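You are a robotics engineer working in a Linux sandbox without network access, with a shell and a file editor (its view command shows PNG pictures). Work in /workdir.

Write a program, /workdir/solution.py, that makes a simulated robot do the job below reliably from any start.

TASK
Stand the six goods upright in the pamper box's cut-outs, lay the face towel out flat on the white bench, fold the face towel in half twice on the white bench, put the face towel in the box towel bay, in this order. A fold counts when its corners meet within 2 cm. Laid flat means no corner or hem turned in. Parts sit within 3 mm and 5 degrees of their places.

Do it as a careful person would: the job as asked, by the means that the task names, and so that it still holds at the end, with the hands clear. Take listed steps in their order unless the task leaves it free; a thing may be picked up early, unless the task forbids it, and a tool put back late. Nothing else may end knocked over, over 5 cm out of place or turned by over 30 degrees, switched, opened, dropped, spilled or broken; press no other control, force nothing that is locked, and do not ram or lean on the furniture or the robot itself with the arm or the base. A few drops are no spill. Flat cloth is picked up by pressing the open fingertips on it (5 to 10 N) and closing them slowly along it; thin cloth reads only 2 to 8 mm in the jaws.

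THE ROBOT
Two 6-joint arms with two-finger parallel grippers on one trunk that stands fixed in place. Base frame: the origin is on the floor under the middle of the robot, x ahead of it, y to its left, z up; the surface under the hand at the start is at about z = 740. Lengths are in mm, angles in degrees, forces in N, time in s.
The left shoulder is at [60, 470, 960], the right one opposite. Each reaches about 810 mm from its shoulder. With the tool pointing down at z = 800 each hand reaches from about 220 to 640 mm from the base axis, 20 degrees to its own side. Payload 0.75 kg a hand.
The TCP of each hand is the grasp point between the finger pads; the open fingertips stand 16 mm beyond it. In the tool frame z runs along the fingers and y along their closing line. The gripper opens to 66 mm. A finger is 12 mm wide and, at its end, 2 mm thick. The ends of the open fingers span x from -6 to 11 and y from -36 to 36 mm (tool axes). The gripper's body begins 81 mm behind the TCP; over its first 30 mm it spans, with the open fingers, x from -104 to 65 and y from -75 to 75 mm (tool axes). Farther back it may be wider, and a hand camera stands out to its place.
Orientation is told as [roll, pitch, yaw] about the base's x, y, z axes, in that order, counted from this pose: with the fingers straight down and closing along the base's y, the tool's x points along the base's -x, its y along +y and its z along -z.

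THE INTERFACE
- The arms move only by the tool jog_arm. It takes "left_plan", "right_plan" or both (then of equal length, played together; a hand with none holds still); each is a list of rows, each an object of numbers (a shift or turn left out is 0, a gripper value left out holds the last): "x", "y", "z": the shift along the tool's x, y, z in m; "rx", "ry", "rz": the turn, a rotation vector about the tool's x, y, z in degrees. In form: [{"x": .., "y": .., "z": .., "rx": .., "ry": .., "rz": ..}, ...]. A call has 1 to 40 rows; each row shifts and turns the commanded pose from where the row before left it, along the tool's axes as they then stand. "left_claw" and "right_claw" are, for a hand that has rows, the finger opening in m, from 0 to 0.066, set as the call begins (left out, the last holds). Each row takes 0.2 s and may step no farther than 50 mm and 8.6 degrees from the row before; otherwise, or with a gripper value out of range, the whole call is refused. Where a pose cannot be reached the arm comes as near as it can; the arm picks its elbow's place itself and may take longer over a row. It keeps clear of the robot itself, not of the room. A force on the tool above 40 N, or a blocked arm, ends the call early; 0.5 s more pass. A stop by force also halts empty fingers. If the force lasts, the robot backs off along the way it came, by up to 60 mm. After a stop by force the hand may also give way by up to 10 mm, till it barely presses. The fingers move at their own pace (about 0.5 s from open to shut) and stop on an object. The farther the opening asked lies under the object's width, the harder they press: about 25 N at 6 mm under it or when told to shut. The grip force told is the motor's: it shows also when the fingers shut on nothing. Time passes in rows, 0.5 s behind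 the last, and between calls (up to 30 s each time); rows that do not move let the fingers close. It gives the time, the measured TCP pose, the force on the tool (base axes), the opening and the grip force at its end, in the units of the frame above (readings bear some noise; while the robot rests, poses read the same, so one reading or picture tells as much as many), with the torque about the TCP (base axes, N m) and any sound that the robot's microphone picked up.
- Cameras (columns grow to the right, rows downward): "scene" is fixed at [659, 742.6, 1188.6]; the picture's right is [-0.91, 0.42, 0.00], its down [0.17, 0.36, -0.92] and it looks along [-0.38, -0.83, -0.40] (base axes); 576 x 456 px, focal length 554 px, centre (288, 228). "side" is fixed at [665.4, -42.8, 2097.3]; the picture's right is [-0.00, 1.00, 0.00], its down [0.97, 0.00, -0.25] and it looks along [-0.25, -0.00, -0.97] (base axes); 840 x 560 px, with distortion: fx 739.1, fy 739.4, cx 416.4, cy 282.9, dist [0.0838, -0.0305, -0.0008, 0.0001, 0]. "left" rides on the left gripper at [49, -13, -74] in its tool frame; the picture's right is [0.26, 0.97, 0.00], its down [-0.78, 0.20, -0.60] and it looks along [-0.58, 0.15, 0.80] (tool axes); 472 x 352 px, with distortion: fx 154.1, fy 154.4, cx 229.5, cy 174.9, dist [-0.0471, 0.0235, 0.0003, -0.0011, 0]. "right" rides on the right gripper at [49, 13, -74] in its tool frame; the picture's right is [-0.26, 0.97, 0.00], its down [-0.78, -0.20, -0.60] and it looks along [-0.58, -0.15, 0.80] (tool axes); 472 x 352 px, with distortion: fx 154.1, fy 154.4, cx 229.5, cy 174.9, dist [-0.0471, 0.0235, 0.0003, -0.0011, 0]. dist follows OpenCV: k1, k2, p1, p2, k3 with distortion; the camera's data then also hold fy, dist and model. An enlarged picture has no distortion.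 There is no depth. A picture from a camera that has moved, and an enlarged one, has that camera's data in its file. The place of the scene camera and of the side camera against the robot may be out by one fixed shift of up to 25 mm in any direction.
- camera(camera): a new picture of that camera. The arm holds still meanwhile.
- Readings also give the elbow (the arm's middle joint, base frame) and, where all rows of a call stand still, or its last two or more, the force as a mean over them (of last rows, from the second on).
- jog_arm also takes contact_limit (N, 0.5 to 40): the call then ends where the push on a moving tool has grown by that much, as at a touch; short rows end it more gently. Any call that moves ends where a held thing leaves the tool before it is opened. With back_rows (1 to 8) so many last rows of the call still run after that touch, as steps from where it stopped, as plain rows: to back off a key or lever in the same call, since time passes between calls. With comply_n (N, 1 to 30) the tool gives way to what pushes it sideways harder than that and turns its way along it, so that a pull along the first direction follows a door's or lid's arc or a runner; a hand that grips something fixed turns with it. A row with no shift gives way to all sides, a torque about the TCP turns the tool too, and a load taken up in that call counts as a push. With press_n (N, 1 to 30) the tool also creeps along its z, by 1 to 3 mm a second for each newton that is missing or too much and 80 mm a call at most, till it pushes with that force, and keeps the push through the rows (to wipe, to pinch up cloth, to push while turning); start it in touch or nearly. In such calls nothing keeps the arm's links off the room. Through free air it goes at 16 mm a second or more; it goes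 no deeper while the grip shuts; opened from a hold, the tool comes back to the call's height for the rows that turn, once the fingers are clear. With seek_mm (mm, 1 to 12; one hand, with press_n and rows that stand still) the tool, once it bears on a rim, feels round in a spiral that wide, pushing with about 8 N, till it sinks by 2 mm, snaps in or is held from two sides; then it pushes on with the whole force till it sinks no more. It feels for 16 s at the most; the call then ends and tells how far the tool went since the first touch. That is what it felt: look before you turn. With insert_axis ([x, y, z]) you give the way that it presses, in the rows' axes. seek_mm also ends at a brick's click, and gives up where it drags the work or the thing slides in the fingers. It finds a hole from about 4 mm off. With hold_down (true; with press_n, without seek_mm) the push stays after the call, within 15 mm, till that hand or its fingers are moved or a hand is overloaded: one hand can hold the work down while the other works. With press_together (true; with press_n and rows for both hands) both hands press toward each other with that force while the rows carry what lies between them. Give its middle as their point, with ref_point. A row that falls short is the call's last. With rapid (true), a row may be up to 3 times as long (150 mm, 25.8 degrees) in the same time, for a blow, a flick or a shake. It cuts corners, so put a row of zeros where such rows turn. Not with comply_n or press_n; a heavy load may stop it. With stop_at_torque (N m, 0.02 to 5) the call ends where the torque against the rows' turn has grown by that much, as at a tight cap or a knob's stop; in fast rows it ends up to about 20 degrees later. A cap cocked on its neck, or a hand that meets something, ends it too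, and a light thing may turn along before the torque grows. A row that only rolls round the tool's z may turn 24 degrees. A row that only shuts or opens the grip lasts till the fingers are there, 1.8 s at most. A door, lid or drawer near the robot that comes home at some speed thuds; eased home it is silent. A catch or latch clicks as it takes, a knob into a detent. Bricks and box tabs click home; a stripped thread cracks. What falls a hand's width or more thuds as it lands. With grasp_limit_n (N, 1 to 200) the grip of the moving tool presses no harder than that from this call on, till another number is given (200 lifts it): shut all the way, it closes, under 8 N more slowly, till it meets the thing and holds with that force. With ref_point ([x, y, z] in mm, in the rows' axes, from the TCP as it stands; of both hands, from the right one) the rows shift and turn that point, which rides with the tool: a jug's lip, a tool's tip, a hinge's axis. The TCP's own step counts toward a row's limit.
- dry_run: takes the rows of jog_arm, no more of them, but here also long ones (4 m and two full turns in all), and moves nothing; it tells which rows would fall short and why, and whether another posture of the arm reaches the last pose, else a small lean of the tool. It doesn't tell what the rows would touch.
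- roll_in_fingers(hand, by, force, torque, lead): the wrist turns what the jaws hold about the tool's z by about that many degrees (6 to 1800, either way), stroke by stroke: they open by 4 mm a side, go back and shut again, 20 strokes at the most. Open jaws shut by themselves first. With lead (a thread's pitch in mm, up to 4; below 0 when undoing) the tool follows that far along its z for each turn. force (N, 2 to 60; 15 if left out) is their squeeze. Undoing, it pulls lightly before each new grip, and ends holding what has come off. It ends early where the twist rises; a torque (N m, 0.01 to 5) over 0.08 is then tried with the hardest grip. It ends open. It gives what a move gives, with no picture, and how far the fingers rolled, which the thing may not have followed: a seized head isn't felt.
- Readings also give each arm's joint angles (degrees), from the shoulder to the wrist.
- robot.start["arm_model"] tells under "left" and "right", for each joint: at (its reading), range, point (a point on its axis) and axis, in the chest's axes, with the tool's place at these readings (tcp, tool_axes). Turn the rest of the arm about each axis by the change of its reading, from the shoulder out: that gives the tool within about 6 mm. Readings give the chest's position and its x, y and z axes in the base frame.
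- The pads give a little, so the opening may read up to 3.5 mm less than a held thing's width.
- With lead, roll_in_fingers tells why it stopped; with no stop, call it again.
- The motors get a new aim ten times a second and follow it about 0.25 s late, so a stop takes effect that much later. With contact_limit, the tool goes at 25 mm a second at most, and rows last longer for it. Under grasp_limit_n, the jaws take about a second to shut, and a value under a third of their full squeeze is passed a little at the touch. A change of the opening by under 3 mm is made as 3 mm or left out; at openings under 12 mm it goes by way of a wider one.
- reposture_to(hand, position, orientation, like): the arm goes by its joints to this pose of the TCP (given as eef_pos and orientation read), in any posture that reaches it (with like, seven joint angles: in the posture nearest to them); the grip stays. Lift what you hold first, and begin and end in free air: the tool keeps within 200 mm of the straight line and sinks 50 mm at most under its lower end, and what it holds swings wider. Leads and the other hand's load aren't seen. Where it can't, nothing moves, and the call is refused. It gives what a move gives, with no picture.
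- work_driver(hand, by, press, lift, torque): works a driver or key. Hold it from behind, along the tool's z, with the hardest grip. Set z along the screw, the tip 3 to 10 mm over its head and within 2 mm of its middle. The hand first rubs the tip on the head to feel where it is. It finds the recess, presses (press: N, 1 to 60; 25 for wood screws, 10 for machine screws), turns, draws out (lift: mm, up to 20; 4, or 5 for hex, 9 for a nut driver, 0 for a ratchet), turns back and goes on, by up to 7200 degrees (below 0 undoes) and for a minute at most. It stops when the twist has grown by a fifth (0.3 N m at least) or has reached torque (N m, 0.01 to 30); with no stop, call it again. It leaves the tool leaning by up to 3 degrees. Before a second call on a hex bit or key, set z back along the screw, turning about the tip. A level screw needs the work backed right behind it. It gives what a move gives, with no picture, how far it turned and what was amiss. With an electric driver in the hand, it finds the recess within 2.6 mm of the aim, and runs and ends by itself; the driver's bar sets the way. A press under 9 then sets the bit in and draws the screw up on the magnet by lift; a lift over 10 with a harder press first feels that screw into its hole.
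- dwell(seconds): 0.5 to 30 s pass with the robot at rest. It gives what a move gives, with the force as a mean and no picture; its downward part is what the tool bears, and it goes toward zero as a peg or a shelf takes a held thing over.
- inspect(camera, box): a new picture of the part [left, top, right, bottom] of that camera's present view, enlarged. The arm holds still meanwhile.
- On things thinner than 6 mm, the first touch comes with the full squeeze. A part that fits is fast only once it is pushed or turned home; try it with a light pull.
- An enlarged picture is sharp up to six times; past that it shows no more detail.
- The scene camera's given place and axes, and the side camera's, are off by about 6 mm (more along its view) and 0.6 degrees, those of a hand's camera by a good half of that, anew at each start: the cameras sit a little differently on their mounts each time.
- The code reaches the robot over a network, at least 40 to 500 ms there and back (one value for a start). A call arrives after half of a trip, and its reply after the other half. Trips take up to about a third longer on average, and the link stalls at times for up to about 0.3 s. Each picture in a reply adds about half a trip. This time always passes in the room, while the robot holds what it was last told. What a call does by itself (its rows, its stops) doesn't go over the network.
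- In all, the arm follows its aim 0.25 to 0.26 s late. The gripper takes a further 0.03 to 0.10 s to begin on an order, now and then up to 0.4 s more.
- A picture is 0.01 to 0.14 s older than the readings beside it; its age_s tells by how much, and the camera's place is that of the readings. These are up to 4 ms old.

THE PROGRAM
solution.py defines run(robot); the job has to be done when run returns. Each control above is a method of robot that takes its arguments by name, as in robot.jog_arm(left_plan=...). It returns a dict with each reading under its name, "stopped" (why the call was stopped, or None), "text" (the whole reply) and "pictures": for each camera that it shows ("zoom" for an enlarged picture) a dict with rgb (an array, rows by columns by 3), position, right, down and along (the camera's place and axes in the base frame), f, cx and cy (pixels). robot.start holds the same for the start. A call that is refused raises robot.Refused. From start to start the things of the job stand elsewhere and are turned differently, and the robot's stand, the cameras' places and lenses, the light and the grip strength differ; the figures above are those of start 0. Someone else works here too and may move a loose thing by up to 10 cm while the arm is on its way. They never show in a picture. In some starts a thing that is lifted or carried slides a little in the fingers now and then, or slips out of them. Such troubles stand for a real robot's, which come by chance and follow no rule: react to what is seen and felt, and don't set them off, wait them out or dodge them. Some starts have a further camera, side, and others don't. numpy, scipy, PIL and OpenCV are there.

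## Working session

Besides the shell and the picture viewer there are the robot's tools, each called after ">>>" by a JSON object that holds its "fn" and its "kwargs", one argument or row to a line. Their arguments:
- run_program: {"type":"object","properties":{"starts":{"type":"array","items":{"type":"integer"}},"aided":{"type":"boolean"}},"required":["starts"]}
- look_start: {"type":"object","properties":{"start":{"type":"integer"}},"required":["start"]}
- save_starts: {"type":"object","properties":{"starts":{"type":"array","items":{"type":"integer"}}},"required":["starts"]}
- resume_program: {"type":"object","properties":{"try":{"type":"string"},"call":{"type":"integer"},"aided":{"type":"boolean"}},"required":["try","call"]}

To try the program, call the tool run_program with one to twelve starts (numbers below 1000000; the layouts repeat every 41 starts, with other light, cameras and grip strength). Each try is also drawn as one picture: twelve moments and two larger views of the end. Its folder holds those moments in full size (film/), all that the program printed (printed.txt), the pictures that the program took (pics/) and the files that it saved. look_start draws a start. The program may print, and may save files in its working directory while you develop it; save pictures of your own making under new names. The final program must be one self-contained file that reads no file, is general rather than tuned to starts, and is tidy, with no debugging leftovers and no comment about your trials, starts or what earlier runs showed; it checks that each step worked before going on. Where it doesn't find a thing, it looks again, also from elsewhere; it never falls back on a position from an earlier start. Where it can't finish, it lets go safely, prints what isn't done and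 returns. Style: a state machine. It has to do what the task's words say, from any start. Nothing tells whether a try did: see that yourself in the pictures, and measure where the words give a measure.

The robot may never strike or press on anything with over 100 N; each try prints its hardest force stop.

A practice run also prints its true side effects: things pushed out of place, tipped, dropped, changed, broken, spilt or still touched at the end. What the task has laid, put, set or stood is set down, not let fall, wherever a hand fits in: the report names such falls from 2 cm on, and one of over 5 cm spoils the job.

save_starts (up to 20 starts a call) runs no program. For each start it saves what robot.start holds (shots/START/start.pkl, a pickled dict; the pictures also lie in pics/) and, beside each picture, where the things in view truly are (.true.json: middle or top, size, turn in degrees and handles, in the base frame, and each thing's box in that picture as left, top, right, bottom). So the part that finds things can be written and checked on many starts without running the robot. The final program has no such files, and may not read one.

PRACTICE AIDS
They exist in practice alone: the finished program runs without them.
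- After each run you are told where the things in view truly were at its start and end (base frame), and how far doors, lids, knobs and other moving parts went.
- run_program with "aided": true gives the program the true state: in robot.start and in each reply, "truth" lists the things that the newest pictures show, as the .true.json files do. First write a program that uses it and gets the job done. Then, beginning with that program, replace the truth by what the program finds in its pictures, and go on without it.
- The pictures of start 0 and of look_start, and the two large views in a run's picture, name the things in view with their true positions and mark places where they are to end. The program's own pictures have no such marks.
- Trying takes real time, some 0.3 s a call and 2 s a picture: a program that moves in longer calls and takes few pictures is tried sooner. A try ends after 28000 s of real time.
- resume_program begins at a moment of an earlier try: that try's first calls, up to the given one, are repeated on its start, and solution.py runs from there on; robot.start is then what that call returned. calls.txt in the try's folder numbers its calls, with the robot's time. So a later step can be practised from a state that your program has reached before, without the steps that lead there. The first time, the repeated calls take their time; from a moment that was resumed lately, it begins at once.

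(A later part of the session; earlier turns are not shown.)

```bash
cd /workdir; cat src/00_head.py src/10_arm.py src/50_rig.py src/60_plan.py
```

```text
from functools import cached_property, lru_cache
from itertools import permutations, product

import cv2
import numpy as np
from scipy.ndimage import gaussian_filter1d, maximum_filter1d, minimum_filter1d
from scipy.optimize import least_squares
from scipy.spatial import ConvexHull
from scipy.spatial.transform import Rotation
# ------------------------------------------------------------------ geometry

UP = np.array([0.0, 0.0, 1.0])
FINGERTIPS = np.array([3.4, 0.0, 16.0])


class Trouble(Exception):
    """A step that did not work; the state machine decides how to go on."""


class GiveUp(Exception):
    """A reason why the job cannot be finished."""


class Stopped(Trouble):
    """A move that the robot ended early."""


def first(entry):
    return entry[0]


def unit(v):
    return np.asarray(v, float) / (np.linalg.norm(v, axis=-1, keepdims=True) + 1e-12)


def wrap(angle, period=360.0):
    return (angle + period / 2) % period - period / 2


def heading(v):
    return float(np.degrees(np.arctan2(v[1], v[0])))


def toward(angle):
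    return np.array([np.cos(np.radians(angle)), np.sin(np.radians(angle)), 0.0])


def at_height(p, z):
    return np.array([p[0], p[1], z], float)


def turn(vector):
    return Rotation.from_rotvec(vector, degrees=True).as_matrix()


def turn_vector(matrix):
    return Rotation.from_matrix(matrix).as_rotvec(degrees=True)


def pose(place=(0, 0, 0), axes=None):
    T = np.eye(4)
    T[:3, 3] = place
    if axes is not None:
        T[:3, :3] = axes
    return T


def about(axis, angle):
    """The pose that is turned about axis 0, 1 or 2."""
    c, s = np.cos(np.radians(angle)), np.sin(np.radians(angle))
    i, j = (axis + 1) % 3, (axis + 2) % 3
    T = np.eye(4)
    T[i, i], T[i, j], T[j, i], T[j, j] = c, -s, s, c
    return T


def inverse(T):
    return pose(-T[:3, :3].T @ T[:3, 3], T[:3, :3].T)


def apply(T, points):
    return np.asarray(points, float) @ T[:3, :3].T + T[:3, 3]


def shifted(T, shift):
    return pose(T[:3, 3] + shift, T[:3, :3])


def nudge(change):
    """The pose made of a shift and a turn vector."""
    return pose(change[:3], turn(change[3:]))


def difference(A, B):
    """The shift and the turn vector that lead from A to B, in the axes of A."""
    change = inverse(A) @ B
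    return np.concatenate([change[:3, 3], turn_vector(change[:3, :3])])


def upright(place, yaw):
    return pose(place) @ about(2, yaw)


def yaw_of(T):
    return heading(T[:2, 0])


def lean_of(T):
    return float(np.degrees(np.arccos(np.clip(T[2, 2], -1, 1))))


def blend(A, B, share):
    part = turn(turn_vector(B[:3, :3] @ A[:3, :3].T) * share)
    return pose(A[:3, 3] + share * (B[:3, 3] - A[:3, 3]), part @ A[:3, :3])


def tool(place, facing, tilt=0.0):
    """A tool pose whose camera looks along `facing`; with tilt the fingers point that way too."""
    return pose(place) @ about(2, facing) @ about(1, 180 - tilt)


def tips_at(place, facing, lean=0.0, way=0.0):
    """The tool pose that has the fingertips at a place, leaning so that they point toward `way`."""
    return pose(place, turn(lean * toward(way - 90))) @ tool([0, 0, 0], facing) @ pose(-FINGERTIPS)


# ------------------------------------------------------------------ arms


def told_pose(picture):
    axes = Rotation.from_matrix(np.transpose([picture["right"], picture["down"], picture["along"]]))
    return pose(picture["position"], axes.as_matrix())


class Lens:
    """How points in a camera's frame map to its pixels."""

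    def __init__(self, picture):
        self.size = np.array(np.shape(picture["rgb"])[1::-1])
        self.focal = np.array([picture["f"], picture.get("fy", picture["f"])])
        self.centre = np.array([picture["cx"], picture["cy"]])
        self.dist = np.array(picture.get("dist", np.zeros(5)), float)

    def project(self, points):
        x, y = np.moveaxis(points[..., :2] / np.maximum(points[..., 2:], 1e-3), -1, 0).clip(-9, 9)
        k1, k2, p1, p2, k3 = self.dist
        r2 = np.minimum(x * x + y * y, 4)
        scale = 1 + r2 * (k1 + r2 * (k2 + r2 * k3))
        bent = [x * scale + 2 * p1 * x * y + p2 * (r2 + 2 * x * x), y * scale + p1 * (r2 + 2 * y * y) + 2 * p2 * x * y]
        return np.stack(bent, -1) * self.focal + self.centre

    def rays(self, pixels):
        flat = (np.reshape(pixels, (-1, 1, 2)) - self.centre) / self.focal
        straight = cv2.undistortPoints(flat, np.eye(3), self.dist)[:, 0]
        return unit(np.column_stack([straight, np.ones(len(straight))]))


class Arm:
    """Kinematics and state of one arm.

    The joints are: azimuth, lean of the upper arm, bend of the elbow, roll of the forearm, pitch
    and roll of the wrist. They truly stand `offsets` away from where the motors read them. `goal`
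    is the true pose that is wanted and `aim` what the robot was told to get there.
    """

    def __init__(self, name, start):
        model = start["arm_model"][name]
        points = np.array(model["point"]) + start["chest position"]
        self.name = name
        self.side = 1 if name == "left" else -1
        self.shoulder = points[1]
        self.upper = np.linalg.norm(points[3] - points[1])
        self.fore = np.linalg.norm(points[5] - points[3])
        self.hand = np.linalg.norm(np.array(model["tcp"]) - model["point"][5])
        self.offsets = np.zeros(6)
        self.read(start)
        self.camera = self.camera_as_told = inverse(self.reading) @ told_pose(start["pictures"][name])
        self.lens = Lens(start["pictures"][name])
        self.halt()
        used = [0, 1, 3, 4, 5, 6]
        zero = np.array(model["at"])[used] - self.joints(self.reading)
        zero[[0, 3, 5]] = 0
        self.limits = np.array(model["range"])[used] - zero[:, None]

    def read(self, reply):
        angles = Rotation.from_euler("xyz", reply[self.name + "_orientation"], degrees=True)
        self.reading = pose(reply[self.name + "_eef_pos"], angles.as_matrix()) @ about(1, 180)
        self.force = np.array(reply[self.name + "_contact_force"])
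        self.opening = reply[self.name + "_gripper_width"]
        self.squeeze = reply[self.name + "_grip_force"]

    def forward(self, q):
        elbow = upright(self.shoulder, q[0]) @ about(1, q[1]) @ pose(UP * self.upper)
        wrist = elbow @ about(1, q[2]) @ pose(UP * self.fore)
        return wrist @ about(2, q[3]) @ about(1, q[4]) @ about(2, q[5]) @ pose(UP * self.hand)

    def wrist(self, T):
        return T[:3, 3] - self.hand * T[:3, 2] - self.shoulder

    def forearm(self, T):
        """Points from the wrist toward the elbow."""
        azimuth, lean = self.joints(T)[:2]
        elbow = apply(about(2, azimuth) @ about(1, lean), UP * self.upper)
        return self.shoulder + np.linspace(self.wrist(T), elbow, 6)[:4]

    def joints(self, T):
        w = self.wrist(T)
        a, b, d = self.upper, self.fore, np.linalg.norm(w)
        bend = np.arccos(np.clip((d * d - a * a - b * b) / (2 * a * b), -1, 1))
        lean = np.arctan2(np.hypot(w[0], w[1]), w[2]) - np.arctan2(b * np.sin(bend), a + b * np.cos(bend))
        R = (about(2, heading(w)) @ about(1, np.degrees(lean + bend)))[:3, :3].T @ T[:3, :3]
        rest = np.arctan2(R[1, 2], R[0, 2]), np.arccos(np.clip(R[2, 2], -1, 1)), np.arctan2(R[2, 1], -R[2, 0])
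        return np.array([heading(w), *np.degrees([lean, bend, *rest])])

    def ease(self, T):
        """Degrees by which the pose stays off joint limits, a straight elbow and a straight wrist."""
        q = self.joints(T) - self.offsets
        room = np.minimum(q - self.limits[:, 0], self.limits[:, 1] - q).min()
        beyond = max(0.0, np.linalg.norm(self.wrist(T)) - self.upper - self.fore)
        return min(room - 3, (q[2] - 18) / 2, q[4] - 15, 100 - abs(q[3])) - beyond

    def within_reach(self, T):
        """The pose, drawn toward the shoulder if the elbow would have to be straight."""
        w = self.wrist(T)
        most = np.sqrt(max((self.upper + self.fore - 6) ** 2 - w[2] ** 2, 1))
        return shifted(T, -toward(heading(w)) * max(0.0, np.hypot(w[0], w[1]) - most))

    def reaching(self, place, facing, least=0):
        """The pose with the fingertips at a place that leans outward no more than the reach demands."""
        tried = []
        for lean in range(least, 60, 5):
            T = tips_at(place, facing, lean, self.bearing(place))
            tried.append((self.ease(T), T))
            if tried[-1][0] > 4:
                break
        return max(tried, key=first)[1]

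    def leg(self, A, B):
        """The way from A to B as a function of the share gone; wide turns go the way the joints can."""
        a, b = self.joints(A), self.joints(B)
        if abs(b[5] - a[5]) < 100:
            return lambda share: blend(A, B, share)
        return lambda share: pose(blend(A, B, share)[:3, 3], self.forward(a + share * (b - a))[:3, :3])

    def bearing(self, place):
        return heading(np.asarray(place)[:2] - self.shoulder[:2])

    def distance(self, place):
        return float(np.linalg.norm(np.asarray(place)[:2] - self.shoulder[:2]))

    def truly(self, reading):
        return self.forward(self.joints(reading) + self.offsets)

    @property
    def now(self):
        return self.truly(self.reading)

    @property
    def tips(self):
        return apply(self.now, FINGERTIPS)

    def halt(self):
        self.aim, self.goal = self.reading, self.now
        self.trim, self.slack = np.zeros(6), np.zeros(6)

    def command(self, T, press=0.0):
        """The aim for the next goal: each joint is told to lead by what weight and friction take away."""
        q = self.joints(self.within_reach(T))
        lever = self.distance(T[:3, 3] - 100 * T[:3, 2]) / 1000
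        lead = np.array([0.15, 0.26 - lever + press, -0.11, 0.2, 0.27, 0.22])
        play = np.array([0.28, 3.6 * lever - 0.13, 0.9, 0.36, 0.48, 0.45])
        self.slack = np.clip(self.slack + 5 * (q - self.joints(self.within_reach(self.goal))), -play, 0)
        self.goal = T
        return self.within_reach(self.forward(q - self.offsets + lead + self.slack + self.trim))

    def learn(self, gain=1.0):
        """Make later aims allow for what the joints now lack, in free air."""
        lack = self.joints(self.within_reach(self.goal)) - self.joints(self.now)
        self.trim = (self.trim + gain * lack).clip(-1.2, 1.2)


def row(before, after):
    values = difference(before, after) / [1000, 1000, 1000, 1, 1, 1]
    return dict(zip(("x", "y", "z", "rx", "ry", "rz"), map(float, values)))

# ------------------------------------------------------------------ moving and looking


class Rig:
    """The robot's controls, in true poses."""

    def __init__(self, robot):
        self.robot = robot
        self.left, self.right = self.arms = [Arm(name, robot.start) for name in ("left", "right")]

    def take(self, reply):
        for arm in self.arms:
            arm.read(reply)
        return reply

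    def play(self, paths, claws=None, **options):
        """Send {arm: aims}, all equally many."""
        aims = {arm: [arm.aim] for arm in paths}
        for step in zip(*paths.values()):
            parts = max(rows_for(aims[arm][-1], aim, 49, 8.4) for arm, aim in zip(paths, step))
            for arm, aim in zip(paths, step):
                aims[arm] += [blend(aims[arm][-1], aim, (k + 1) / parts) for k in range(parts)]
        for begin in range(0, len(aims[arm]) - 1, 40):
            call = {arm.name + "_claw": float(np.clip(width, 0, 66)) / 1000 for arm, width in (claws or {}).items()}
            for arm in paths:
                part = aims[arm][begin:begin + 41]
                call[arm.name + "_plan"] = [row(*pair) for pair in zip(part, part[1:])]
                arm.aim = part[-1]
            reply = self.take(self.robot.jog_arm(**call, **options))
            if reply["stopped"] or "out of reach" in reply["text"]:
                for arm in paths:
                    arm.halt()
                raise Stopped(reply["stopped"] or "a pose is out of reach")

    def move(self, routes, speed=30.0, claws=None, press=0.0, **options):
        """Take each arm of {arm: true poses} along straight lines through its poses, leg by leg together.

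        The speed is in mm a row. With `press` the shoulder leads downward by so many degrees more.
        """
        paths = {arm: [] for arm in routes}
        for ends in zip(*routes.values()):
            legs = {arm: arm.leg(arm.goal, end) for arm, end in zip(routes, ends)}
            count = max(rows_for(way(s), way(s + 0.2), speed / 5, 1.0) for way in legs.values() for s in (0, 0.4, 0.8))
            steps = np.arange(1, count + 1) / count
            for arm, way in legs.items():
                paths[arm] += [arm.command(way(s), press) for s in steps - 0.08 * np.sin(2 * np.pi * steps)]
        self.play(paths, claws, **options)

    def travel(self, targets, height, speed=30.0, claws=None):
        """Go to {arm: true pose}, and sideways only at this height or above it."""
        routes = {}
        for arm, T in targets.items():
            routes[arm] = [shifted(end, UP * max(0.0, height - end[2, 3])) for end in (arm.goal, T)] + [T]
            arm.trim = np.zeros(6)
        self.move(routes, speed, claws)

    def shift(self, arm, by, speed=20.0, **options):
        self.move({arm: [shifted(arm.goal, by)]}, speed, **options)

    def grip(self, claws, **options):
        self.play({arm: [arm.aim] * 3 for arm in claws}, claws, **options)

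    def correct(self, arms, tolerance, tries=2):
        """Work off what the soft joints leave between the goals and where the tools are."""
        for _ in range(tries):
            astray = [arm for arm in arms if np.linalg.norm(arm.goal[:3, 3] - arm.now[:3, 3]) > tolerance]
            if not astray:
                return
            for arm in astray:
                arm.learn()
            self.play({arm: [arm.command(arm.goal)] for arm in astray})

    def resync(self, *arms):
        """Tell the arms, which are in free air, their aims anew."""
        for arm in arms:
            arm.halt()
            angles = Rotation.from_matrix((arm.aim @ about(1, -180))[:3, :3]).as_euler("xyz", degrees=True)
            self.take(self.robot.reposture_to(hand=arm.name, position=arm.aim[:3, 3].tolist(), orientation=angles.tolist()))

    def look(self, arm, at=None):
        """A picture of the hand's camera, enlarged round the points `at` if given."""
        if at is None:
            picture = self.robot.camera(camera=arm.name)["pictures"][arm.name]
        else:
            pixels = arm.lens.project(apply(inverse(arm.now @ arm.camera), at))
            size = arm.lens.size
            half = size * np.clip((np.ptp(pixels, axis=0) / size).max(), 0.2, 1) / 2
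            middle = np.clip((pixels.min(0) + pixels.max(0)) / 2, half, size - half)
            box = [int(round(edge)) for edge in (*(middle - half), *(middle + half))]
            picture = self.robot.inspect(camera=arm.name, box=box)["pictures"]["zoom"]
        arm.reading = told_pose(picture) @ inverse(arm.camera_as_told)
        return View(picture, arm)


def rows_for(A, B, shift, angle):
    """How many rows lead from A to B if each may shift and turn so far."""
    sizes = np.linalg.norm(difference(A, B).reshape(2, 3), axis=1)
    return max(1, int(np.ceil((sizes / [shift, angle]).max())))

# ------------------------------------------------------------------ choosing grasps

PAD = np.array([2.8, 0.0, 8.0])
GAP = 5.0
WALL_OPENING = 20.0
HAND_BALLS = np.array([[-95, 0, -115, 38], [-50, 0, -128, 24], [0, 52, -78, 33], [0, -52, -78, 33], [52, 0, -78, 28],
                       [0, 0, -85, 38], [0, 0, -130, 40], [0, 0, -170, 42], [0, 35, -30, 28], [0, -35, -30, 28]])
FURNITURE = [(Shape([prism(oblong(3000, 3000), 0, BENCH - 1.5), prism(oblong(340, 1300), 0, 835)], [BOX.edges]), pose())]


@lru_cache(maxsize=None)
def hand_points(opening):
    """Points on the outside of the fingers, the gripper's body and the camera."""
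    points = []
    for z in (16, 12, 8, 4, 0, -6, -12, -20, -30, -45, -60, -75):
        back = 16 - z
        for x in np.linspace(-1.4 - 0.36 * back, 8.3 + 0.2 * back, 3):
            points += [[x, side * (opening / 2 + out), z] for side in (-1, 1) for out in (0, min(2.1 + 0.45 * back, 42))]
    points += [[x, y, -81] for x in np.linspace(-104, 65, 9) for y in np.linspace(-75, 75, 8)]
    points += [[x, y, z] for x, z in ((40, -66), (72, -80), (80, -110)) for y in (-35, -12, 12, 35)]
    return np.array(points)


def clearance(points, obstacles):
    """About how far the points keep off the (shape, pose)s."""
    least = np.inf
    for shape, T in obstacles:
        local = apply(inverse(T), points)
        least = min(least, *[(local @ planes[:, :3].T + planes[:, 3]).max(1).min() for planes in shape.solids])
    return least


def room_along(routes):
    """How far the two arms keep off each other at the least on their {arm: poses}, gone leg by leg together."""
    radii = np.concatenate([HAND_BALLS[:, 3], np.full(4, 42)])
    tracks = []
    for arm, route in routes.items():
        poses = [arm.leg(A, B)(share) for A, B in zip(route, route[1:]) for share in np.linspace(0, 1, 9)]
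        tracks.append(np.array([np.vstack([apply(T, HAND_BALLS[:, :3]), arm.forearm(T)]) for T in poses]))
    return (np.linalg.norm(tracks[0][:, :, None] - tracks[1][:, None], axis=-1) - radii - radii[:, None]).min()


def vantages(arms, points, count, height):
    """So many (arm, pose)s that between them show all the points steeply and from different sides."""
    options, middle = [], points.mean(0)
    for arm, x, y, aside in product(arms, (-140, -50, 40, 130), range(-200, 201, 80), range(-135, 136, 45)):
        place = at_height(middle + [x, y, 0], height)
        T = arm.reaching(place, arm.bearing(place) + aside)
        if place[0] > 260 and arm.ease(T) > 3:
            eye = T @ arm.camera
            pixels = arm.lens.project(apply(inverse(eye), points))
            shown = ((pixels > 10) & (pixels < arm.lens.size - 10)).all(1)
            shown &= ~hidden(apply(inverse(T), points), arm.camera[:3, 3], fingers(66.0).solids, 4)
            steep = np.clip((unit(eye[:3, 3] - points)[:, 2] - 0.55) / 0.3, 0, 1)
            options.append((shown * steep * (1 - abs(aside) / 1500), arm, T, eye[:3, 3]))
    need, chosen = np.ones(len(points)), []
    for _ in range(count):
        worth, *choice = max(options, key=lambda option: need @ option[0])
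        options = [option for option in options if np.linalg.norm(option[3] - choice[2]) > 100] or options
        need *= 1 - 0.8 * worth
        chosen.append(choice[:2])
    return chosen


class Grasp:
    """A way to hold a good: the tool's pose in the good's frame."""

    def __init__(self, good, facing, tilt):
        self.good, self.tilt = good, tilt
        self.width = good.width(facing)
        self.opening = min(66.0, round(self.width + 2 * GAP))
        self.pose = tool(UP * good.grip, facing, tilt) @ pose(-PAD)

    def cost(self, arm, T, obstacles):
        """How awkward it is to hold the good like this at pose T; infinite if it can't be done."""
        hand = T @ self.pose
        ease = min(arm.ease(hand), arm.ease(shifted(hand, UP * 40)) + 4)
        if ease < 0 or hand[2, 2] > -0.5:
            return np.inf
        room = clearance(apply(hand, hand_points(self.opening)), obstacles + FURNITURE)
        if room < 1:
            return np.inf
        aside = abs(wrap(heading(hand[:3, 2] - hand[:3, 0]) - arm.bearing(hand[:3, 3])))
        return 40 / (ease + 2) + 30 / min(room, 12) + aside / 45 + abs(self.tilt - 5) / 15 + (self.width > 55) * 3

    def easiest(self, arm, poses, obstacles):
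        """Of these poses of the good and those that look alike, the least awkward: (cost, pose)."""
        alike = [same for T in poses for same in self.good.alike(T)]
        return min(((self.cost(arm, T, obstacles), T) for T in alike), key=first)


def footprint(box):
    return apply(box, level(oblong(200, 330), 0))


def wall_grasp(arm, start, end, obstacles):
    """The easiest hold on a long wall for sliding the box from start to end: (cost, tool in the box's frame)."""
    best = (np.inf, None)
    for x, facing, tilt in product((-98, 98), (90, -90), (0, 10, 20, 30, 40)):
        hold = tool([x, 12, 32], facing, tilt) @ pose(-PAD)
        hands = [T @ hold for T in (start, end)]
        ease = min(arm.ease(hand) for hand in hands)
        room = min(clearance(apply(hand, hand_points(WALL_OPENING)), obstacles + FURNITURE) for hand in hands)
        if ease > 0 and room > 3:
            pushing = (end[:3, 3] - start[:3, 3]) @ start[:3, 0] * x < 0
            best = min(best, (40 / (ease + 2) + 30 / min(room, 12) + tilt / 10 + 2 * pushing, hold), key=first)
    return best


def slide_is_free(start, end, goods):
    """Whether the box, and a finger beside it, keep off these {good: pose} on the way."""
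    for good, T in goods.items():
        middle = apply(T, UP * good.height / 2)
        reach = good.radius + (good.height / 2 if lean_of(T) > 45 else 0)
        way = np.linspace(apply(inverse(start), middle), apply(inverse(end), middle), 25)
        gaps = np.linalg.norm(np.maximum(abs(way[:, :2]) - [100, 165], 0), axis=1) - reach
        if gaps.min() < min(18, gaps[0] - 1):
            return False
    return True


def best_carry(arm, good, start, ends, obstacles):
    """The easiest way to take a good from `start` to one of `ends`: (cost, grasp, start, end)."""
    best = (np.inf, None, None, None)
    tilts = (0, 8, 16, 24, 32, 40, 48, 56, 64) if lean_of(start) < 45 else (35, 45, 55)
    for grasp in [Grasp(good, facing, tilt) for facing in (0, 90)[:1 + (good.period == 180)] for tilt in tilts]:
        effort, pick = grasp.easiest(arm, [start], obstacles)
        if effort < best[0]:
            more, place = grasp.easiest(arm, ends, obstacles)
            best = min(best, (effort + more, grasp, pick, place), key=first)
    return best


def tilted_entry(arm, good, mouth, held, obstacles):
    """How to dip the good's foot into its cut-out with one side first: its pose, and the way to the wall."""
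    if good.period in (90, 180):
        size = np.ptp(good.outline, axis=0)
        ways = [(np.sign(corner), np.sign(corner) * 4 / size) for corner in good.outline]
    else:
        closing = heading(inverse(held)[:2, 1])
        ways = [(toward(closing + a)[:2], toward(closing + a)[:2] * max(0.16, 2.6 / good.radius))
                for a in ((30, -30, 150, -150) if good.period else (0, 180))]
    options = []
    for way, slope in ways:
        low = pose([*max(good.outline, key=lambda corner: corner @ slope), 0])
        entry = mouth @ low @ pose(axes=turn(np.degrees([-slope[1], slope[0], 0]))) @ inverse(low)
        hand = entry @ inverse(held)
        room = clearance(apply(hand, hand_points(round(arm.opening))), obstacles)
        options.append((min(room, 8) + min(arm.ease(hand), 8), entry, mouth[:3, :2] @ way))
    return max(options, key=first)[1:]
```

```bash
cd /workdir; cat src/70_goods.py; cat src/45_cloth.py
```

```text
# ------------------------------------------------------------------ the goods

HIGH = 900.0


def resting(arm):
    return tool([300, 430 * arm.side, 1020], 0)


class Packing:
    """The states that put the goods into the box. Each gives the next state."""

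    def obstacles(self, but=None):
        goods = {**self.loose, **{good: self.box @ good.seat for good in self.seated}}
        return [(BOX, self.box)] + [(good, T) for good, T in goods.items() if good is not but]

    def rest(self, *arms):
        """Lift the hands away to their own sides."""
        places = {arm: resting(arm) for arm in arms or self.rig.arms}
        away = {arm: T for arm, T in places.items() if abs(difference(arm.goal, T)).max() > 10}
        if away:
            self.rig.travel(away, HIGH + 20, 40)

    def view_of(self, arm, spot, height, aside=0.0, tilt=0.0):
        """A pose from which the hand's camera sees a spot of the bench clear of the fingers."""
        facing = arm.bearing(spot) + aside
        tilts = sorted(range(-15, 50, 5), key=lambda other: abs(other - tilt))
        back = toward(facing) * (height - BENCH)
        poses = [tool(at_height(spot, height) - back * np.tan(np.radians(t)), facing, t) for t in tilts]
        return max(poses, key=lambda T: min(arm.ease(T), 8))

    def calibrate(self):
        """Find the cameras on their mounts and the joints' offsets, by looking at the fingers and the box."""
        rig = self.rig
        rig.resync(*rig.arms)
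        rig.travel({arm: tool([330, 360 * arm.side, 1030], 0) for arm in rig.arms}, HIGH, claws=dict.fromkeys(rig.arms, 66))
        views = {arm: [rig.look(arm)] for arm in rig.arms}
        guess = None
        for x, y, facing in ((350, -250, 50), (420, -150, 10), (300, -100, 30), (480, -250, 60)):
            rig.travel({rig.right: tool([x, y, 1030], facing, 15)}, HIGH)
            view = rig.look(rig.right)
            views[rig.right].append(view)
            sighted = (sight_box(view, T, 3.5) for T in box_guesses(views[rig.right]))
            guess = next((upright(at_height(T[:3, 3], BENCH), yaw_of(T)) for T in sighted if T is not None), None)
            if guess is not None:
                break
        if guess is None:
            raise Trouble("the box is not to be seen")
        sightings = []
        for arm in (rig.right, rig.left):
            spot = apply(guess, [0, 45, 0])
            for height, aside, tilt in ((1000, 0, 0), (930, 50, 10), (900, 0, 35), (930, -50, 10), (1060, -20, 30), (960, 25, 20)):
                rig.travel({arm: self.view_of(arm, spot, height, aside * -arm.side, tilt)}, HIGH)
                views[arm].append(rig.look(arm))
            self.rest(arm)
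            if fit_camera(arm, views[arm]) < 0.5:
                raise Trouble("the fingers are not to be seen")
            sighted = [(view, sight_box(view, guess, 3.5)) for view in views[arm][-6:]]
            found = [(view, inverse(view.eye) @ T) for view, T in sighted if T is not None]
            if len(found) < 4:
                raise Trouble("the box was not seen often enough")
            sightings += found
        self.box, misses = fit_joints(sightings, guess)
        log("calib", len(sightings), abs(misses).max(1), rig.left.offsets, rig.right.offsets)
        if np.percentile(abs(misses).max(1), 80) > 8:
            raise Trouble("the views of the box disagree")
        rig.resync(*rig.arms)
        self.home = self.box
        self.front = min(305.0, footprint(self.box)[:, 0].min())
        return self.survey

    def see_box(self, view, others=()):
        """Bring the box's pose up to date from a view; gives it as this view has it, or None."""
        others = [*others, *self.obstacles()[1:]]
        T, share, count = fit(BOX, self.box, [view], (6, 6, 1.5, 0.4, 0.4, 2), (8, 5, 3, 2, 2), others)
        log("box", difference(self.box, T), share, count)
        if share < 0.65 or count < 50:
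            sighted = (sight_box(view, guess, 1.5, others) for guess in [self.box, *box_guesses([view])])
            T = next((T for T in sighted if T is not None and lean_of(T) < 3), None)
            if T is None:
                return None
        self.box = upright(at_height(T[:3, 3], BENCH), yaw_of(T))
        return T

    def survey(self):
        """Find the box and all goods that are not in their cut-outs, looking farther afield if need be."""
        arm, views = self.rig.right, []
        self.look_again, self.loose = self.survey, {}
        rounds = [[(430, -180, 30, 10), (480, -420, 0, 10), (250, -420, 0, 0), (250, -200, 20, 0)],
                  [(560, -300, 10, 25), (480, -600, -15, 10), (260, -600, -20, 0), (400, 0, 50, 15), (280, -40, 40, 0)]]
        for stops in rounds:
            for x, y, facing, tilt in stops:
                self.rig.travel({arm: tool([x, y, 1010], facing, tilt)}, HIGH, claws={arm: 66})
                views.append(self.rig.look(arm))
            if all(self.see_box(view) is None for view in views[-len(stops):]):
                continue
            for good in GOODS[::-1]:
                if good not in self.seated and good not in self.loose:
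                    T = find_good(good, views, self.box, self.obstacles())
                    log("found", good.name, T)
                    if T is not None:
                        self.loose[good] = T
                        self.front = min(self.front, T[0, 3] - good.radius)
            if len(self.loose) + len(self.seated) == len(GOODS):
                return self.choose
        raise Trouble("not all goods are to be seen")

    def nearer_place(self, goods):
        """Where the box can slide past these {good: pose} so that its empty cut-outs are in easy reach."""
        arm, best = self.rig.right, (np.inf, self.box)
        seats = np.array([good.seat[:3, 3] for good in GOODS if good not in self.seated])
        for x, y in product(range(-180, 21, 20), range(-240, 1, 20)):
            end = shifted(self.box, [x, y, 0])
            holes = apply(end, seats)
            far = np.maximum([arm.distance(hole) - 600 for hole in holes], 0)
            cost = (far ** 2).mean() / 10 + np.hypot(x, y) / 4
            steady = holes[:, 0].min() > self.front + 10 and footprint(end)[:, 0].min() > max(200, self.front - 70)
            if cost < best[0] and (steady or x == y == 0) and slide_is_free(self.box, end, goods):
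                if x == y == 0 or wall_grasp(arm, self.box, end, [*goods.items()])[1] is not None:
                    best = (cost, end)
        return best

    def free_spots(self, good):
        """Places on the bench, in easy reach and away from all else, to stand a good on."""
        spots = [[x, y, BENCH] for x in range(340, 541, 50) for y in range(-540, -200, 40)]
        things = [(shape, T) for shape, T in self.obstacles(good)]
        rooms = [min(clearance(np.array([spot]) + UP * 15, things), 90) - 0.1 * (spot[1] + 540) for spot in spots]
        return [pose(spots[k]) for k in np.argsort(rooms)[::-1][:2]]

    def choose(self):
        """Take the next good, low ones first; before that bring the box within reach."""
        arm = self.rig.right
        waiting = [good for good in GOODS if good in self.loose]
        if not waiting:
            return self.check_goods
        good = waiting[0]
        far = arm.distance(apply(self.box, good.seat[:3, 3]))
        if far > 645:
            end = self.nearer_place(self.loose)[1]
            if arm.distance(apply(end, good.seat[:3, 3])) < far - 25:
                self.box_target = end
                return self.shift_box
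        if far > 690:
            without = {good: self.nearer_place({g: T for g, T in self.loose.items() if g is not good})[0] for good in waiting}
            good = min(without, key=without.get)
            far = arm.distance(apply(self.box, good.seat[:3, 3]))
        self.good, self.to_box = good, far <= 690
        return self.pick

    def plan_carry(self):
        """Plan the way into the cut-out or, where one grasp won't do for that, to a free spot."""
        arm, good = self.rig.right, self.good
        start, obstacles = self.loose[good], self.obstacles(good)
        plan = best_carry(arm, good, start, [self.box @ good.seat], obstacles) if self.to_box else (np.inf,)
        if plan[0] > (40 if good in self.restood else 28):
            self.to_box = False
            plan = best_carry(arm, good, start, self.free_spots(good), obstacles)
        if plan[1] is None:
            raise Trouble(f"there is no way to take the {good.name}")
        log("plan", good.name, self.to_box, plan[0], plan[1].tilt, plan[1].width)
        _, self.grasp, self.loose[good], self.target = plan

    def shift_box(self):
        self.slide_box(self.box_target)
        return self.choose

    def slide_box(self, end):
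        """Hold the box by a long wall and slide it to about this pose."""
        rig, arm = self.rig, self.rig.right
        goods = self.obstacles()[1:]
        for _ in range(3):
            before = self.box
            hold = wall_grasp(arm, before, end, goods)[1]
            if hold is None:
                raise Trouble("there is no way to hold the box")
            rig.travel({arm: shifted(before @ hold, UP * 75)}, HIGH, claws={arm: 40})
            seen = self.see_box(rig.look(arm))
            if seen is None:
                raise Trouble("the box is not where it was")
            if np.linalg.norm(seen[:3, 3] - before[:3, 3]) < 10:
                break
        hand = seen @ hold
        rig.move({arm: [shifted(hand, UP * 22)]}, 18, {arm: WALL_OPENING})
        arm.learn(0.6)
        rig.move({arm: [hand]}, 8)
        rig.grip({arm: 0})
        log("wall", difference(hand, arm.now), arm.opening)
        if not 1.5 < arm.opening < 8:
            raise Trouble("the fingers missed the box's wall")
        held = inverse(arm.now) @ seen
        rig.move({arm: [shifted(end @ inverse(held), UP * 2)]}, 14)
        self.box = arm.now @ held
        log("slid", end, self.box)
        rig.grip({arm: WALL_OPENING})
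        rig.shift(arm, UP * 80)
        self.box = upright(at_height(self.box[:3, 3], BENCH), yaw_of(self.box))
        if self.see_box(rig.look(arm)) is None:
            raise Trouble("the box was lost while it slid")
        log("slid to", self.box)

    def around(self, good, T, margin):
        """Corners of the space that a good takes at pose T, with a margin."""
        side = 2 * (good.radius + margin)
        return apply(T, np.vstack([level(oblong(side, side), z) for z in (-margin, good.height + margin)]))

    def headroom(self, a, b, but=None):
        """The top of what stands near the way from a to b."""
        way = np.linspace(a[:2], b[:2], 30)
        tops = [apply(T, UP * good.height)[2] for good, T in self.obstacles(but)[1:]
                if np.linalg.norm(way - T[:2, 3], axis=1).min() < 95]
        return max([BENCH + WALL_TOP + 2, *tops])

    def pick(self):
        """Look at the good from close by, take it and lift it."""
        rig, arm, good = self.rig, self.rig.right, self.good
        for _ in range(3):
            self.plan_carry()
            start = self.loose[good]
            hand = start @ self.grasp.pose
            top = self.headroom(start[:3, 3], start[:3, 3])
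            rig.travel({arm: shifted(hand, UP * (top + 42 - hand[2, 3]))}, HIGH, claws={arm: 66})
            view = rig.look(arm, self.around(good, start, 14))
            guesses = [upright(start[:3, 3], yaw) @ pose(axes=start[:3, :3]) for yaw in (0, -8, 8)]
            seen, share = settle(good, guesses, [view], 10, self.obstacles(good))
            log("close", good.name, difference(start, seen), share)
            if share < good.clear:
                seen = find_good(good, [rig.look(arm)], self.box, self.obstacles(good))
                if seen is None:
                    return self.survey
            self.loose[good] = seen
            if share >= good.clear and self.grasp.cost(arm, seen, self.obstacles(good)) < np.inf:
                break
        else:
            raise Trouble(f"the {good.name} could not be made out")
        rig.move({arm: [shifted(seen @ self.grasp.pose, UP * (good.height - good.grip + 18))]}, 14, {arm: self.grasp.opening})
        arm.learn(0.6)
        seen, share = settle(good, [seen], [rig.look(arm, self.around(good, seen, 10))], 4, self.obstacles(good))
        log("last", difference(self.loose[good], seen), share)
        if share < good.clear:
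            raise Trouble(f"the {good.name} is no longer where it was")
        hand = seen @ self.grasp.pose
        rig.move({arm: [shifted(hand, UP * (good.height - good.grip + 10)), hand]}, 6)
        rig.correct([arm], 3)
        log("at grasp", difference(hand, arm.now))
        rig.grip({arm: 0})
        log("gripped", arm.opening, self.grasp.width)
        if not -5 < arm.opening - self.grasp.width < 2:
            raise Trouble(f"the fingers missed the {good.name}")
        slip = difference(arm.now, hand)
        self.held = pose(slip[:3] * [1, 0, 1]) @ inverse(self.grasp.pose)
        del self.loose[good]
        return self.insert if self.to_box else self.set_down

    def carry(self, T):
        """Carry the held good, low over what is in the way, to pose T."""
        arm = self.rig.right
        foot = self.headroom((arm.now @ self.held)[:3, 3], T[:3, 3]) + 22
        hand = T @ inverse(self.held)
        self.rig.travel({arm: hand}, foot + hand[2, 3] - T[2, 3], 20)

    def see_held(self):
        """Bring up to date how the good sits in the fingers."""
        arm, good = self.rig.right, self.good
        if arm.opening < self.grasp.width - 8:
            raise Trouble(f"the {good.name} slipped out of the fingers")
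        view = self.rig.look(arm, self.around(good, arm.now @ self.held, 8))
        middle = pose(UP * good.grip)
        shape, spread = Moved(good, inverse(middle)), (2, 2, 2, 2, 2, 2 * bool(good.period))
        found = fit(shape, view.hand @ self.held @ middle, [view], spread, (8, 5, 3, 2, 2))
        log("held", good.name, difference(view.hand @ self.held @ middle, found[0]), found[1], found[2])
        self.held = inverse(view.hand) @ found[0] @ inverse(middle)

    def insert(self):
        """Dip the held good's foot into its cut-out, slide it to the wall, set it upright and lower it."""
        rig, arm, good = self.rig, self.rig.right, self.good
        depth = INSERT_TOP - HOLE_FLOOR
        seat = inverse(self.box) @ self.target
        self.carry(shifted(self.target, UP * (depth + 22)))
        for attempt in range(5):
            self.see_held()
            box = self.see_box(rig.look(arm), [(good, arm.now @ self.held)])
            if box is None:
                raise Trouble("the box is not where it was")
            mouth = upright(apply(box @ seat, UP * depth), yaw_of(box @ seat))
            entry, way = tilted_entry(arm, good, mouth, self.held, self.obstacles())
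            back = inverse(self.held)
            for height in (12, 6):
                rig.move({arm: [shifted(entry, UP * height - 3 * way) @ back]}, 6)
                log("hover", difference(arm.goal @ self.held, arm.now @ self.held))
                arm.learn(0.5)
            rig.move({arm: [shifted(entry, -UP * 3 - 3 * way) @ back]}, 3, press=0.3)
            log("dipped", difference(shifted(entry, -3 * way), arm.now @ self.held))
            rig.shift(arm, 7 * way, 2, press=0.3)
            log("wall", difference(entry, arm.now @ self.held))
            rig.move({arm: [shifted(mouth, -UP * 7 + 2 * way) @ back]}, 3, press=0.3)
            off = difference(mouth, arm.now @ self.held)
            log("upright", attempt, good.name, off)
            if off[2] < -3.5:
                rig.move({arm: [upright(at_height((arm.now @ self.held)[:3, 3], mouth[2, 3] - depth), yaw_of(mouth)) @ back]}, 3, press=0.3)
                off = difference(mouth, arm.now @ self.held)
                log("bottom", good.name, off)
                if off[2] < 4 - depth:
                    break
            rig.move({arm: [shifted(arm.now, UP * (25 - off[2]))]}, 6)
        else:
            raise Trouble(f"the {good.name} does not go into its cut-out")
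        self.see_held()
        rig.grip({arm: self.grasp.opening})
        rig.shift(arm, UP * 75, 14)
        self.seated.append(good)
        self.held = None
        view = rig.look(arm)
        box = self.see_box(view)
        T, share, count = fit(good, box @ seat, [view], (1, 1, 5, 1, 1, 1), others=self.obstacles(good))
        log("seated", good.name, difference(box @ seat, T), share, count)
        return self.choose

    def set_down(self):
        """Stand the held good on the bench."""
        rig, arm, good = self.rig, self.rig.right, self.good
        self.carry(shifted(self.target, UP * 25))
        self.see_held()
        hand = self.target @ inverse(self.held)
        rig.move({arm: [shifted(hand, UP * 9)]}, 6)
        arm.learn(0.6)
        rig.move({arm: [hand]}, 3, press=0.3)
        self.loose[good] = upright(at_height((arm.now @ self.held)[:3, 3], BENCH), yaw_of(self.target))
        self.restood.add(good)
        self.held = None
        rig.grip({arm: self.grasp.opening})
        rig.shift(arm, UP * 75, 14)
        return self.choose

    def put_back(self):
        """Lift the held good clear and choose a free spot for it."""
        arm = self.rig.right
        self.rig.shift(arm, UP * max(0, BENCH + 70 - (arm.now @ self.held)[2, 3]), 8)
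        cost, self.target = self.grasp.easiest(arm, self.free_spots(self.good), self.obstacles())
        return self.set_down

    def check_goods(self):
        return self.park_box

    def park_box(self):
        """Slide the box to the right, so that both hands have room for the towel."""
        self.look_again = self.park_box
        arm, goods = self.rig.right, self.obstacles()[1:]
        places = [upright([x, -410, BENCH], yaw_of(self.box)) for x in np.arange(max(self.front + 140, 380), 600, 25)]
        self.slide_box(max(places, key=lambda T: stow_route(arm, T)[0] - min(wall_grasp(arm, self.box, T, goods)[0], 500) / 4))
        self.rest(self.rig.right)
        return self.inspect_towel
# ------------------------------------------------------------------ finding the towel

SIDE, LAYER = 297.0, 6.0


class Tip:
    """A sharp point of the towel's outline, with the heading that leads from it into the cloth."""

    def __init__(self, place, inward, merit):
        self.place, self.inward, self.merit = at_height(place, BENCH), inward, merit

    def moved(self, T):
        return Tip(apply(T, self.place), self.inward + yaw_of(T), self.merit)


class Outline:
    """The towel's outline at height z round a place, as far as all the views agree on it.

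    Its points run anticlockwise, 1 mm apart; `sure` tells which of them are edges of the cloth
    rather than of the views.
    """

    def __init__(self, views, place, reach, z=BENCH + 3):
        chart = Chart(place[:2] - reach, place[:2] + reach, max(0.5, reach / 200))
        seen, bare = np.zeros((2, *chart.spots.shape[:2]), bool)
        for view in views:
            teal, shown = chart.paint(view, view.teal, z)
            seen |= shown
            bare |= shown & (teal < 0)
        loops = cv2.findContours((seen & ~bare).astype(np.uint8), cv2.RETR_EXTERNAL, cv2.CHAIN_APPROX_NONE)[0]
        loop = max(loops, key=cv2.contourArea, default=np.zeros((1, 1, 2), np.int32))
        self.area = cv2.contourArea(loop) * chart.cell ** 2
        if self.area < 400:
            raise Trouble("the towel is not to be seen")
        cells = loop[:, 0, ::-1]
        sure = cv2.dilate(bare.astype(np.uint8), np.ones((3, 3)))[cells[:, 0], cells[:, 1]]
        points = gaussian_filter1d(chart.low + chart.cell * cells, 1.5, axis=0, mode="wrap")
        along = np.concatenate([[0], np.linalg.norm(np.diff(points, axis=0), axis=1).cumsum()])
        steps = np.arange(0, along[-1], 1.0)
        self.points = np.transpose([np.interp(steps, along, values) for values in (*points.T, np.full(len(along), BENCH))])
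        self.sure = np.interp(steps, along, sure) > 0.5
        moments = cv2.moments(self.points[:, :2].astype(np.float32))
        self.middle = np.array([moments["m10"], moments["m01"], BENCH * moments["m00"]]) / moments["m00"]

    def tips(self):
        """The places where two straight edges meet sharply at about a right angle."""
        def at(step):
            return np.roll(self.points, -step, 0)

        ahead, behind = unit(at(16) - at(4)), unit(at(-16) - at(-4))
        sine = np.cross(ahead, behind)[:, 2]
        angle = np.degrees(np.arctan2(sine, (ahead * behind).sum(1)))
        meet = at(4) + ahead * (np.cross(at(-4) - at(4), behind)[:, 2] / np.maximum(sine, 0.1))[:, None]
        blunt = np.linalg.norm(meet - self.points, axis=1)
        bent = abs(np.cross(ahead, at(10) - at(4))[:, 2]) + abs(np.cross(behind, at(-10) - at(-4))[:, 2])
        merit = np.exp(-((angle - 90) / 35) ** 2 - (blunt / 4) ** 2 - (bent / 2) ** 2)
        merit *= minimum_filter1d(self.sure, 25, mode="wrap")
        peaks = np.flatnonzero((merit > 0.1) & (merit == maximum_filter1d(merit, 25, mode="wrap")))
        return [Tip(meet[k], heading(ahead[k] + behind[k]), merit[k]) for k in peaks]

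    def bulges(self):
        """The places that stand out farthest from the middle, as tips of little merit."""
        far = np.linalg.norm(self.points - self.middle, axis=1)
        inward = np.roll(self.points, 30, 0) + np.roll(self.points, -30, 0) - 2 * self.points
        return [Tip(self.points[k], heading(inward[k]), 0.07) for k in np.flatnonzero(far == maximum_filter1d(far, 81, mode="wrap"))]

    def line(self, a, b, band):
        """The straight edge that runs within a band from a to b, as a point and a direction."""
        point, way, length = (a + b) / 2, unit(b - a), np.linalg.norm(b - a)
        points = self.points[self.sure & (abs((self.points - point) @ way) < length / 2)]
        for width in (band, max(band / 2, 2), max(band / 4, 2)):
            points = points[abs(np.cross(way, points - point)[:, 2]) < width]
            if len(points) < 0.3 * length:
                raise Trouble("an edge of the towel is not straight")
            x, y, *point = cv2.fitLine(points[:, :2].astype(np.float32), cv2.DIST_HUBER, 1, 0.01, 0.01)[:, 0]
            point, way = at_height(point, BENCH), np.array([x, y, 0.0]) * np.sign(x * way[0] + y * way[1])
        return point, way

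    def corners(self):
        """Where its four sides meet, anticlockwise from the near right one."""
        box = level(cv2.boxPoints(cv2.minAreaRect(self.points[:, :2].astype(np.float32))), BENCH)
        box = sorted(box, key=lambda corner: wrap(heading(corner - box.mean(0))))
        sides = [self.line(0.92 * a + 0.08 * b, 0.08 * a + 0.92 * b, 30) for a, b in zip(box, np.roll(box, -1, 0))]
        return np.array([crossing(sides[k - 1], sides[k]) for k in range(4)])


def crossing(one, other):
    (p, u), (q, v) = one, other
    return p + u * np.cross(q - p, v)[2] / np.cross(u, v)[2]


def find_tips(views, place):
    """The tips that lie on the bench: those that different views put at the same place."""
    found = [tip for view in views for tip in Outline([view], place, 260).tips()]
    tips = []
    for tip in sorted(found, key=lambda tip: -tip.merit):
        same = [other for other in found if np.linalg.norm(other.place - tip.place) < 7]
        if all(np.linalg.norm(other.place - tip.place) > 12 for other in tips):
            inward = heading(sum(other.merit * toward(other.inward) for other in same))
            tips.append(Tip(tip.place, inward, sum(other.merit for other in same) / len(views)))
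    return tips
```

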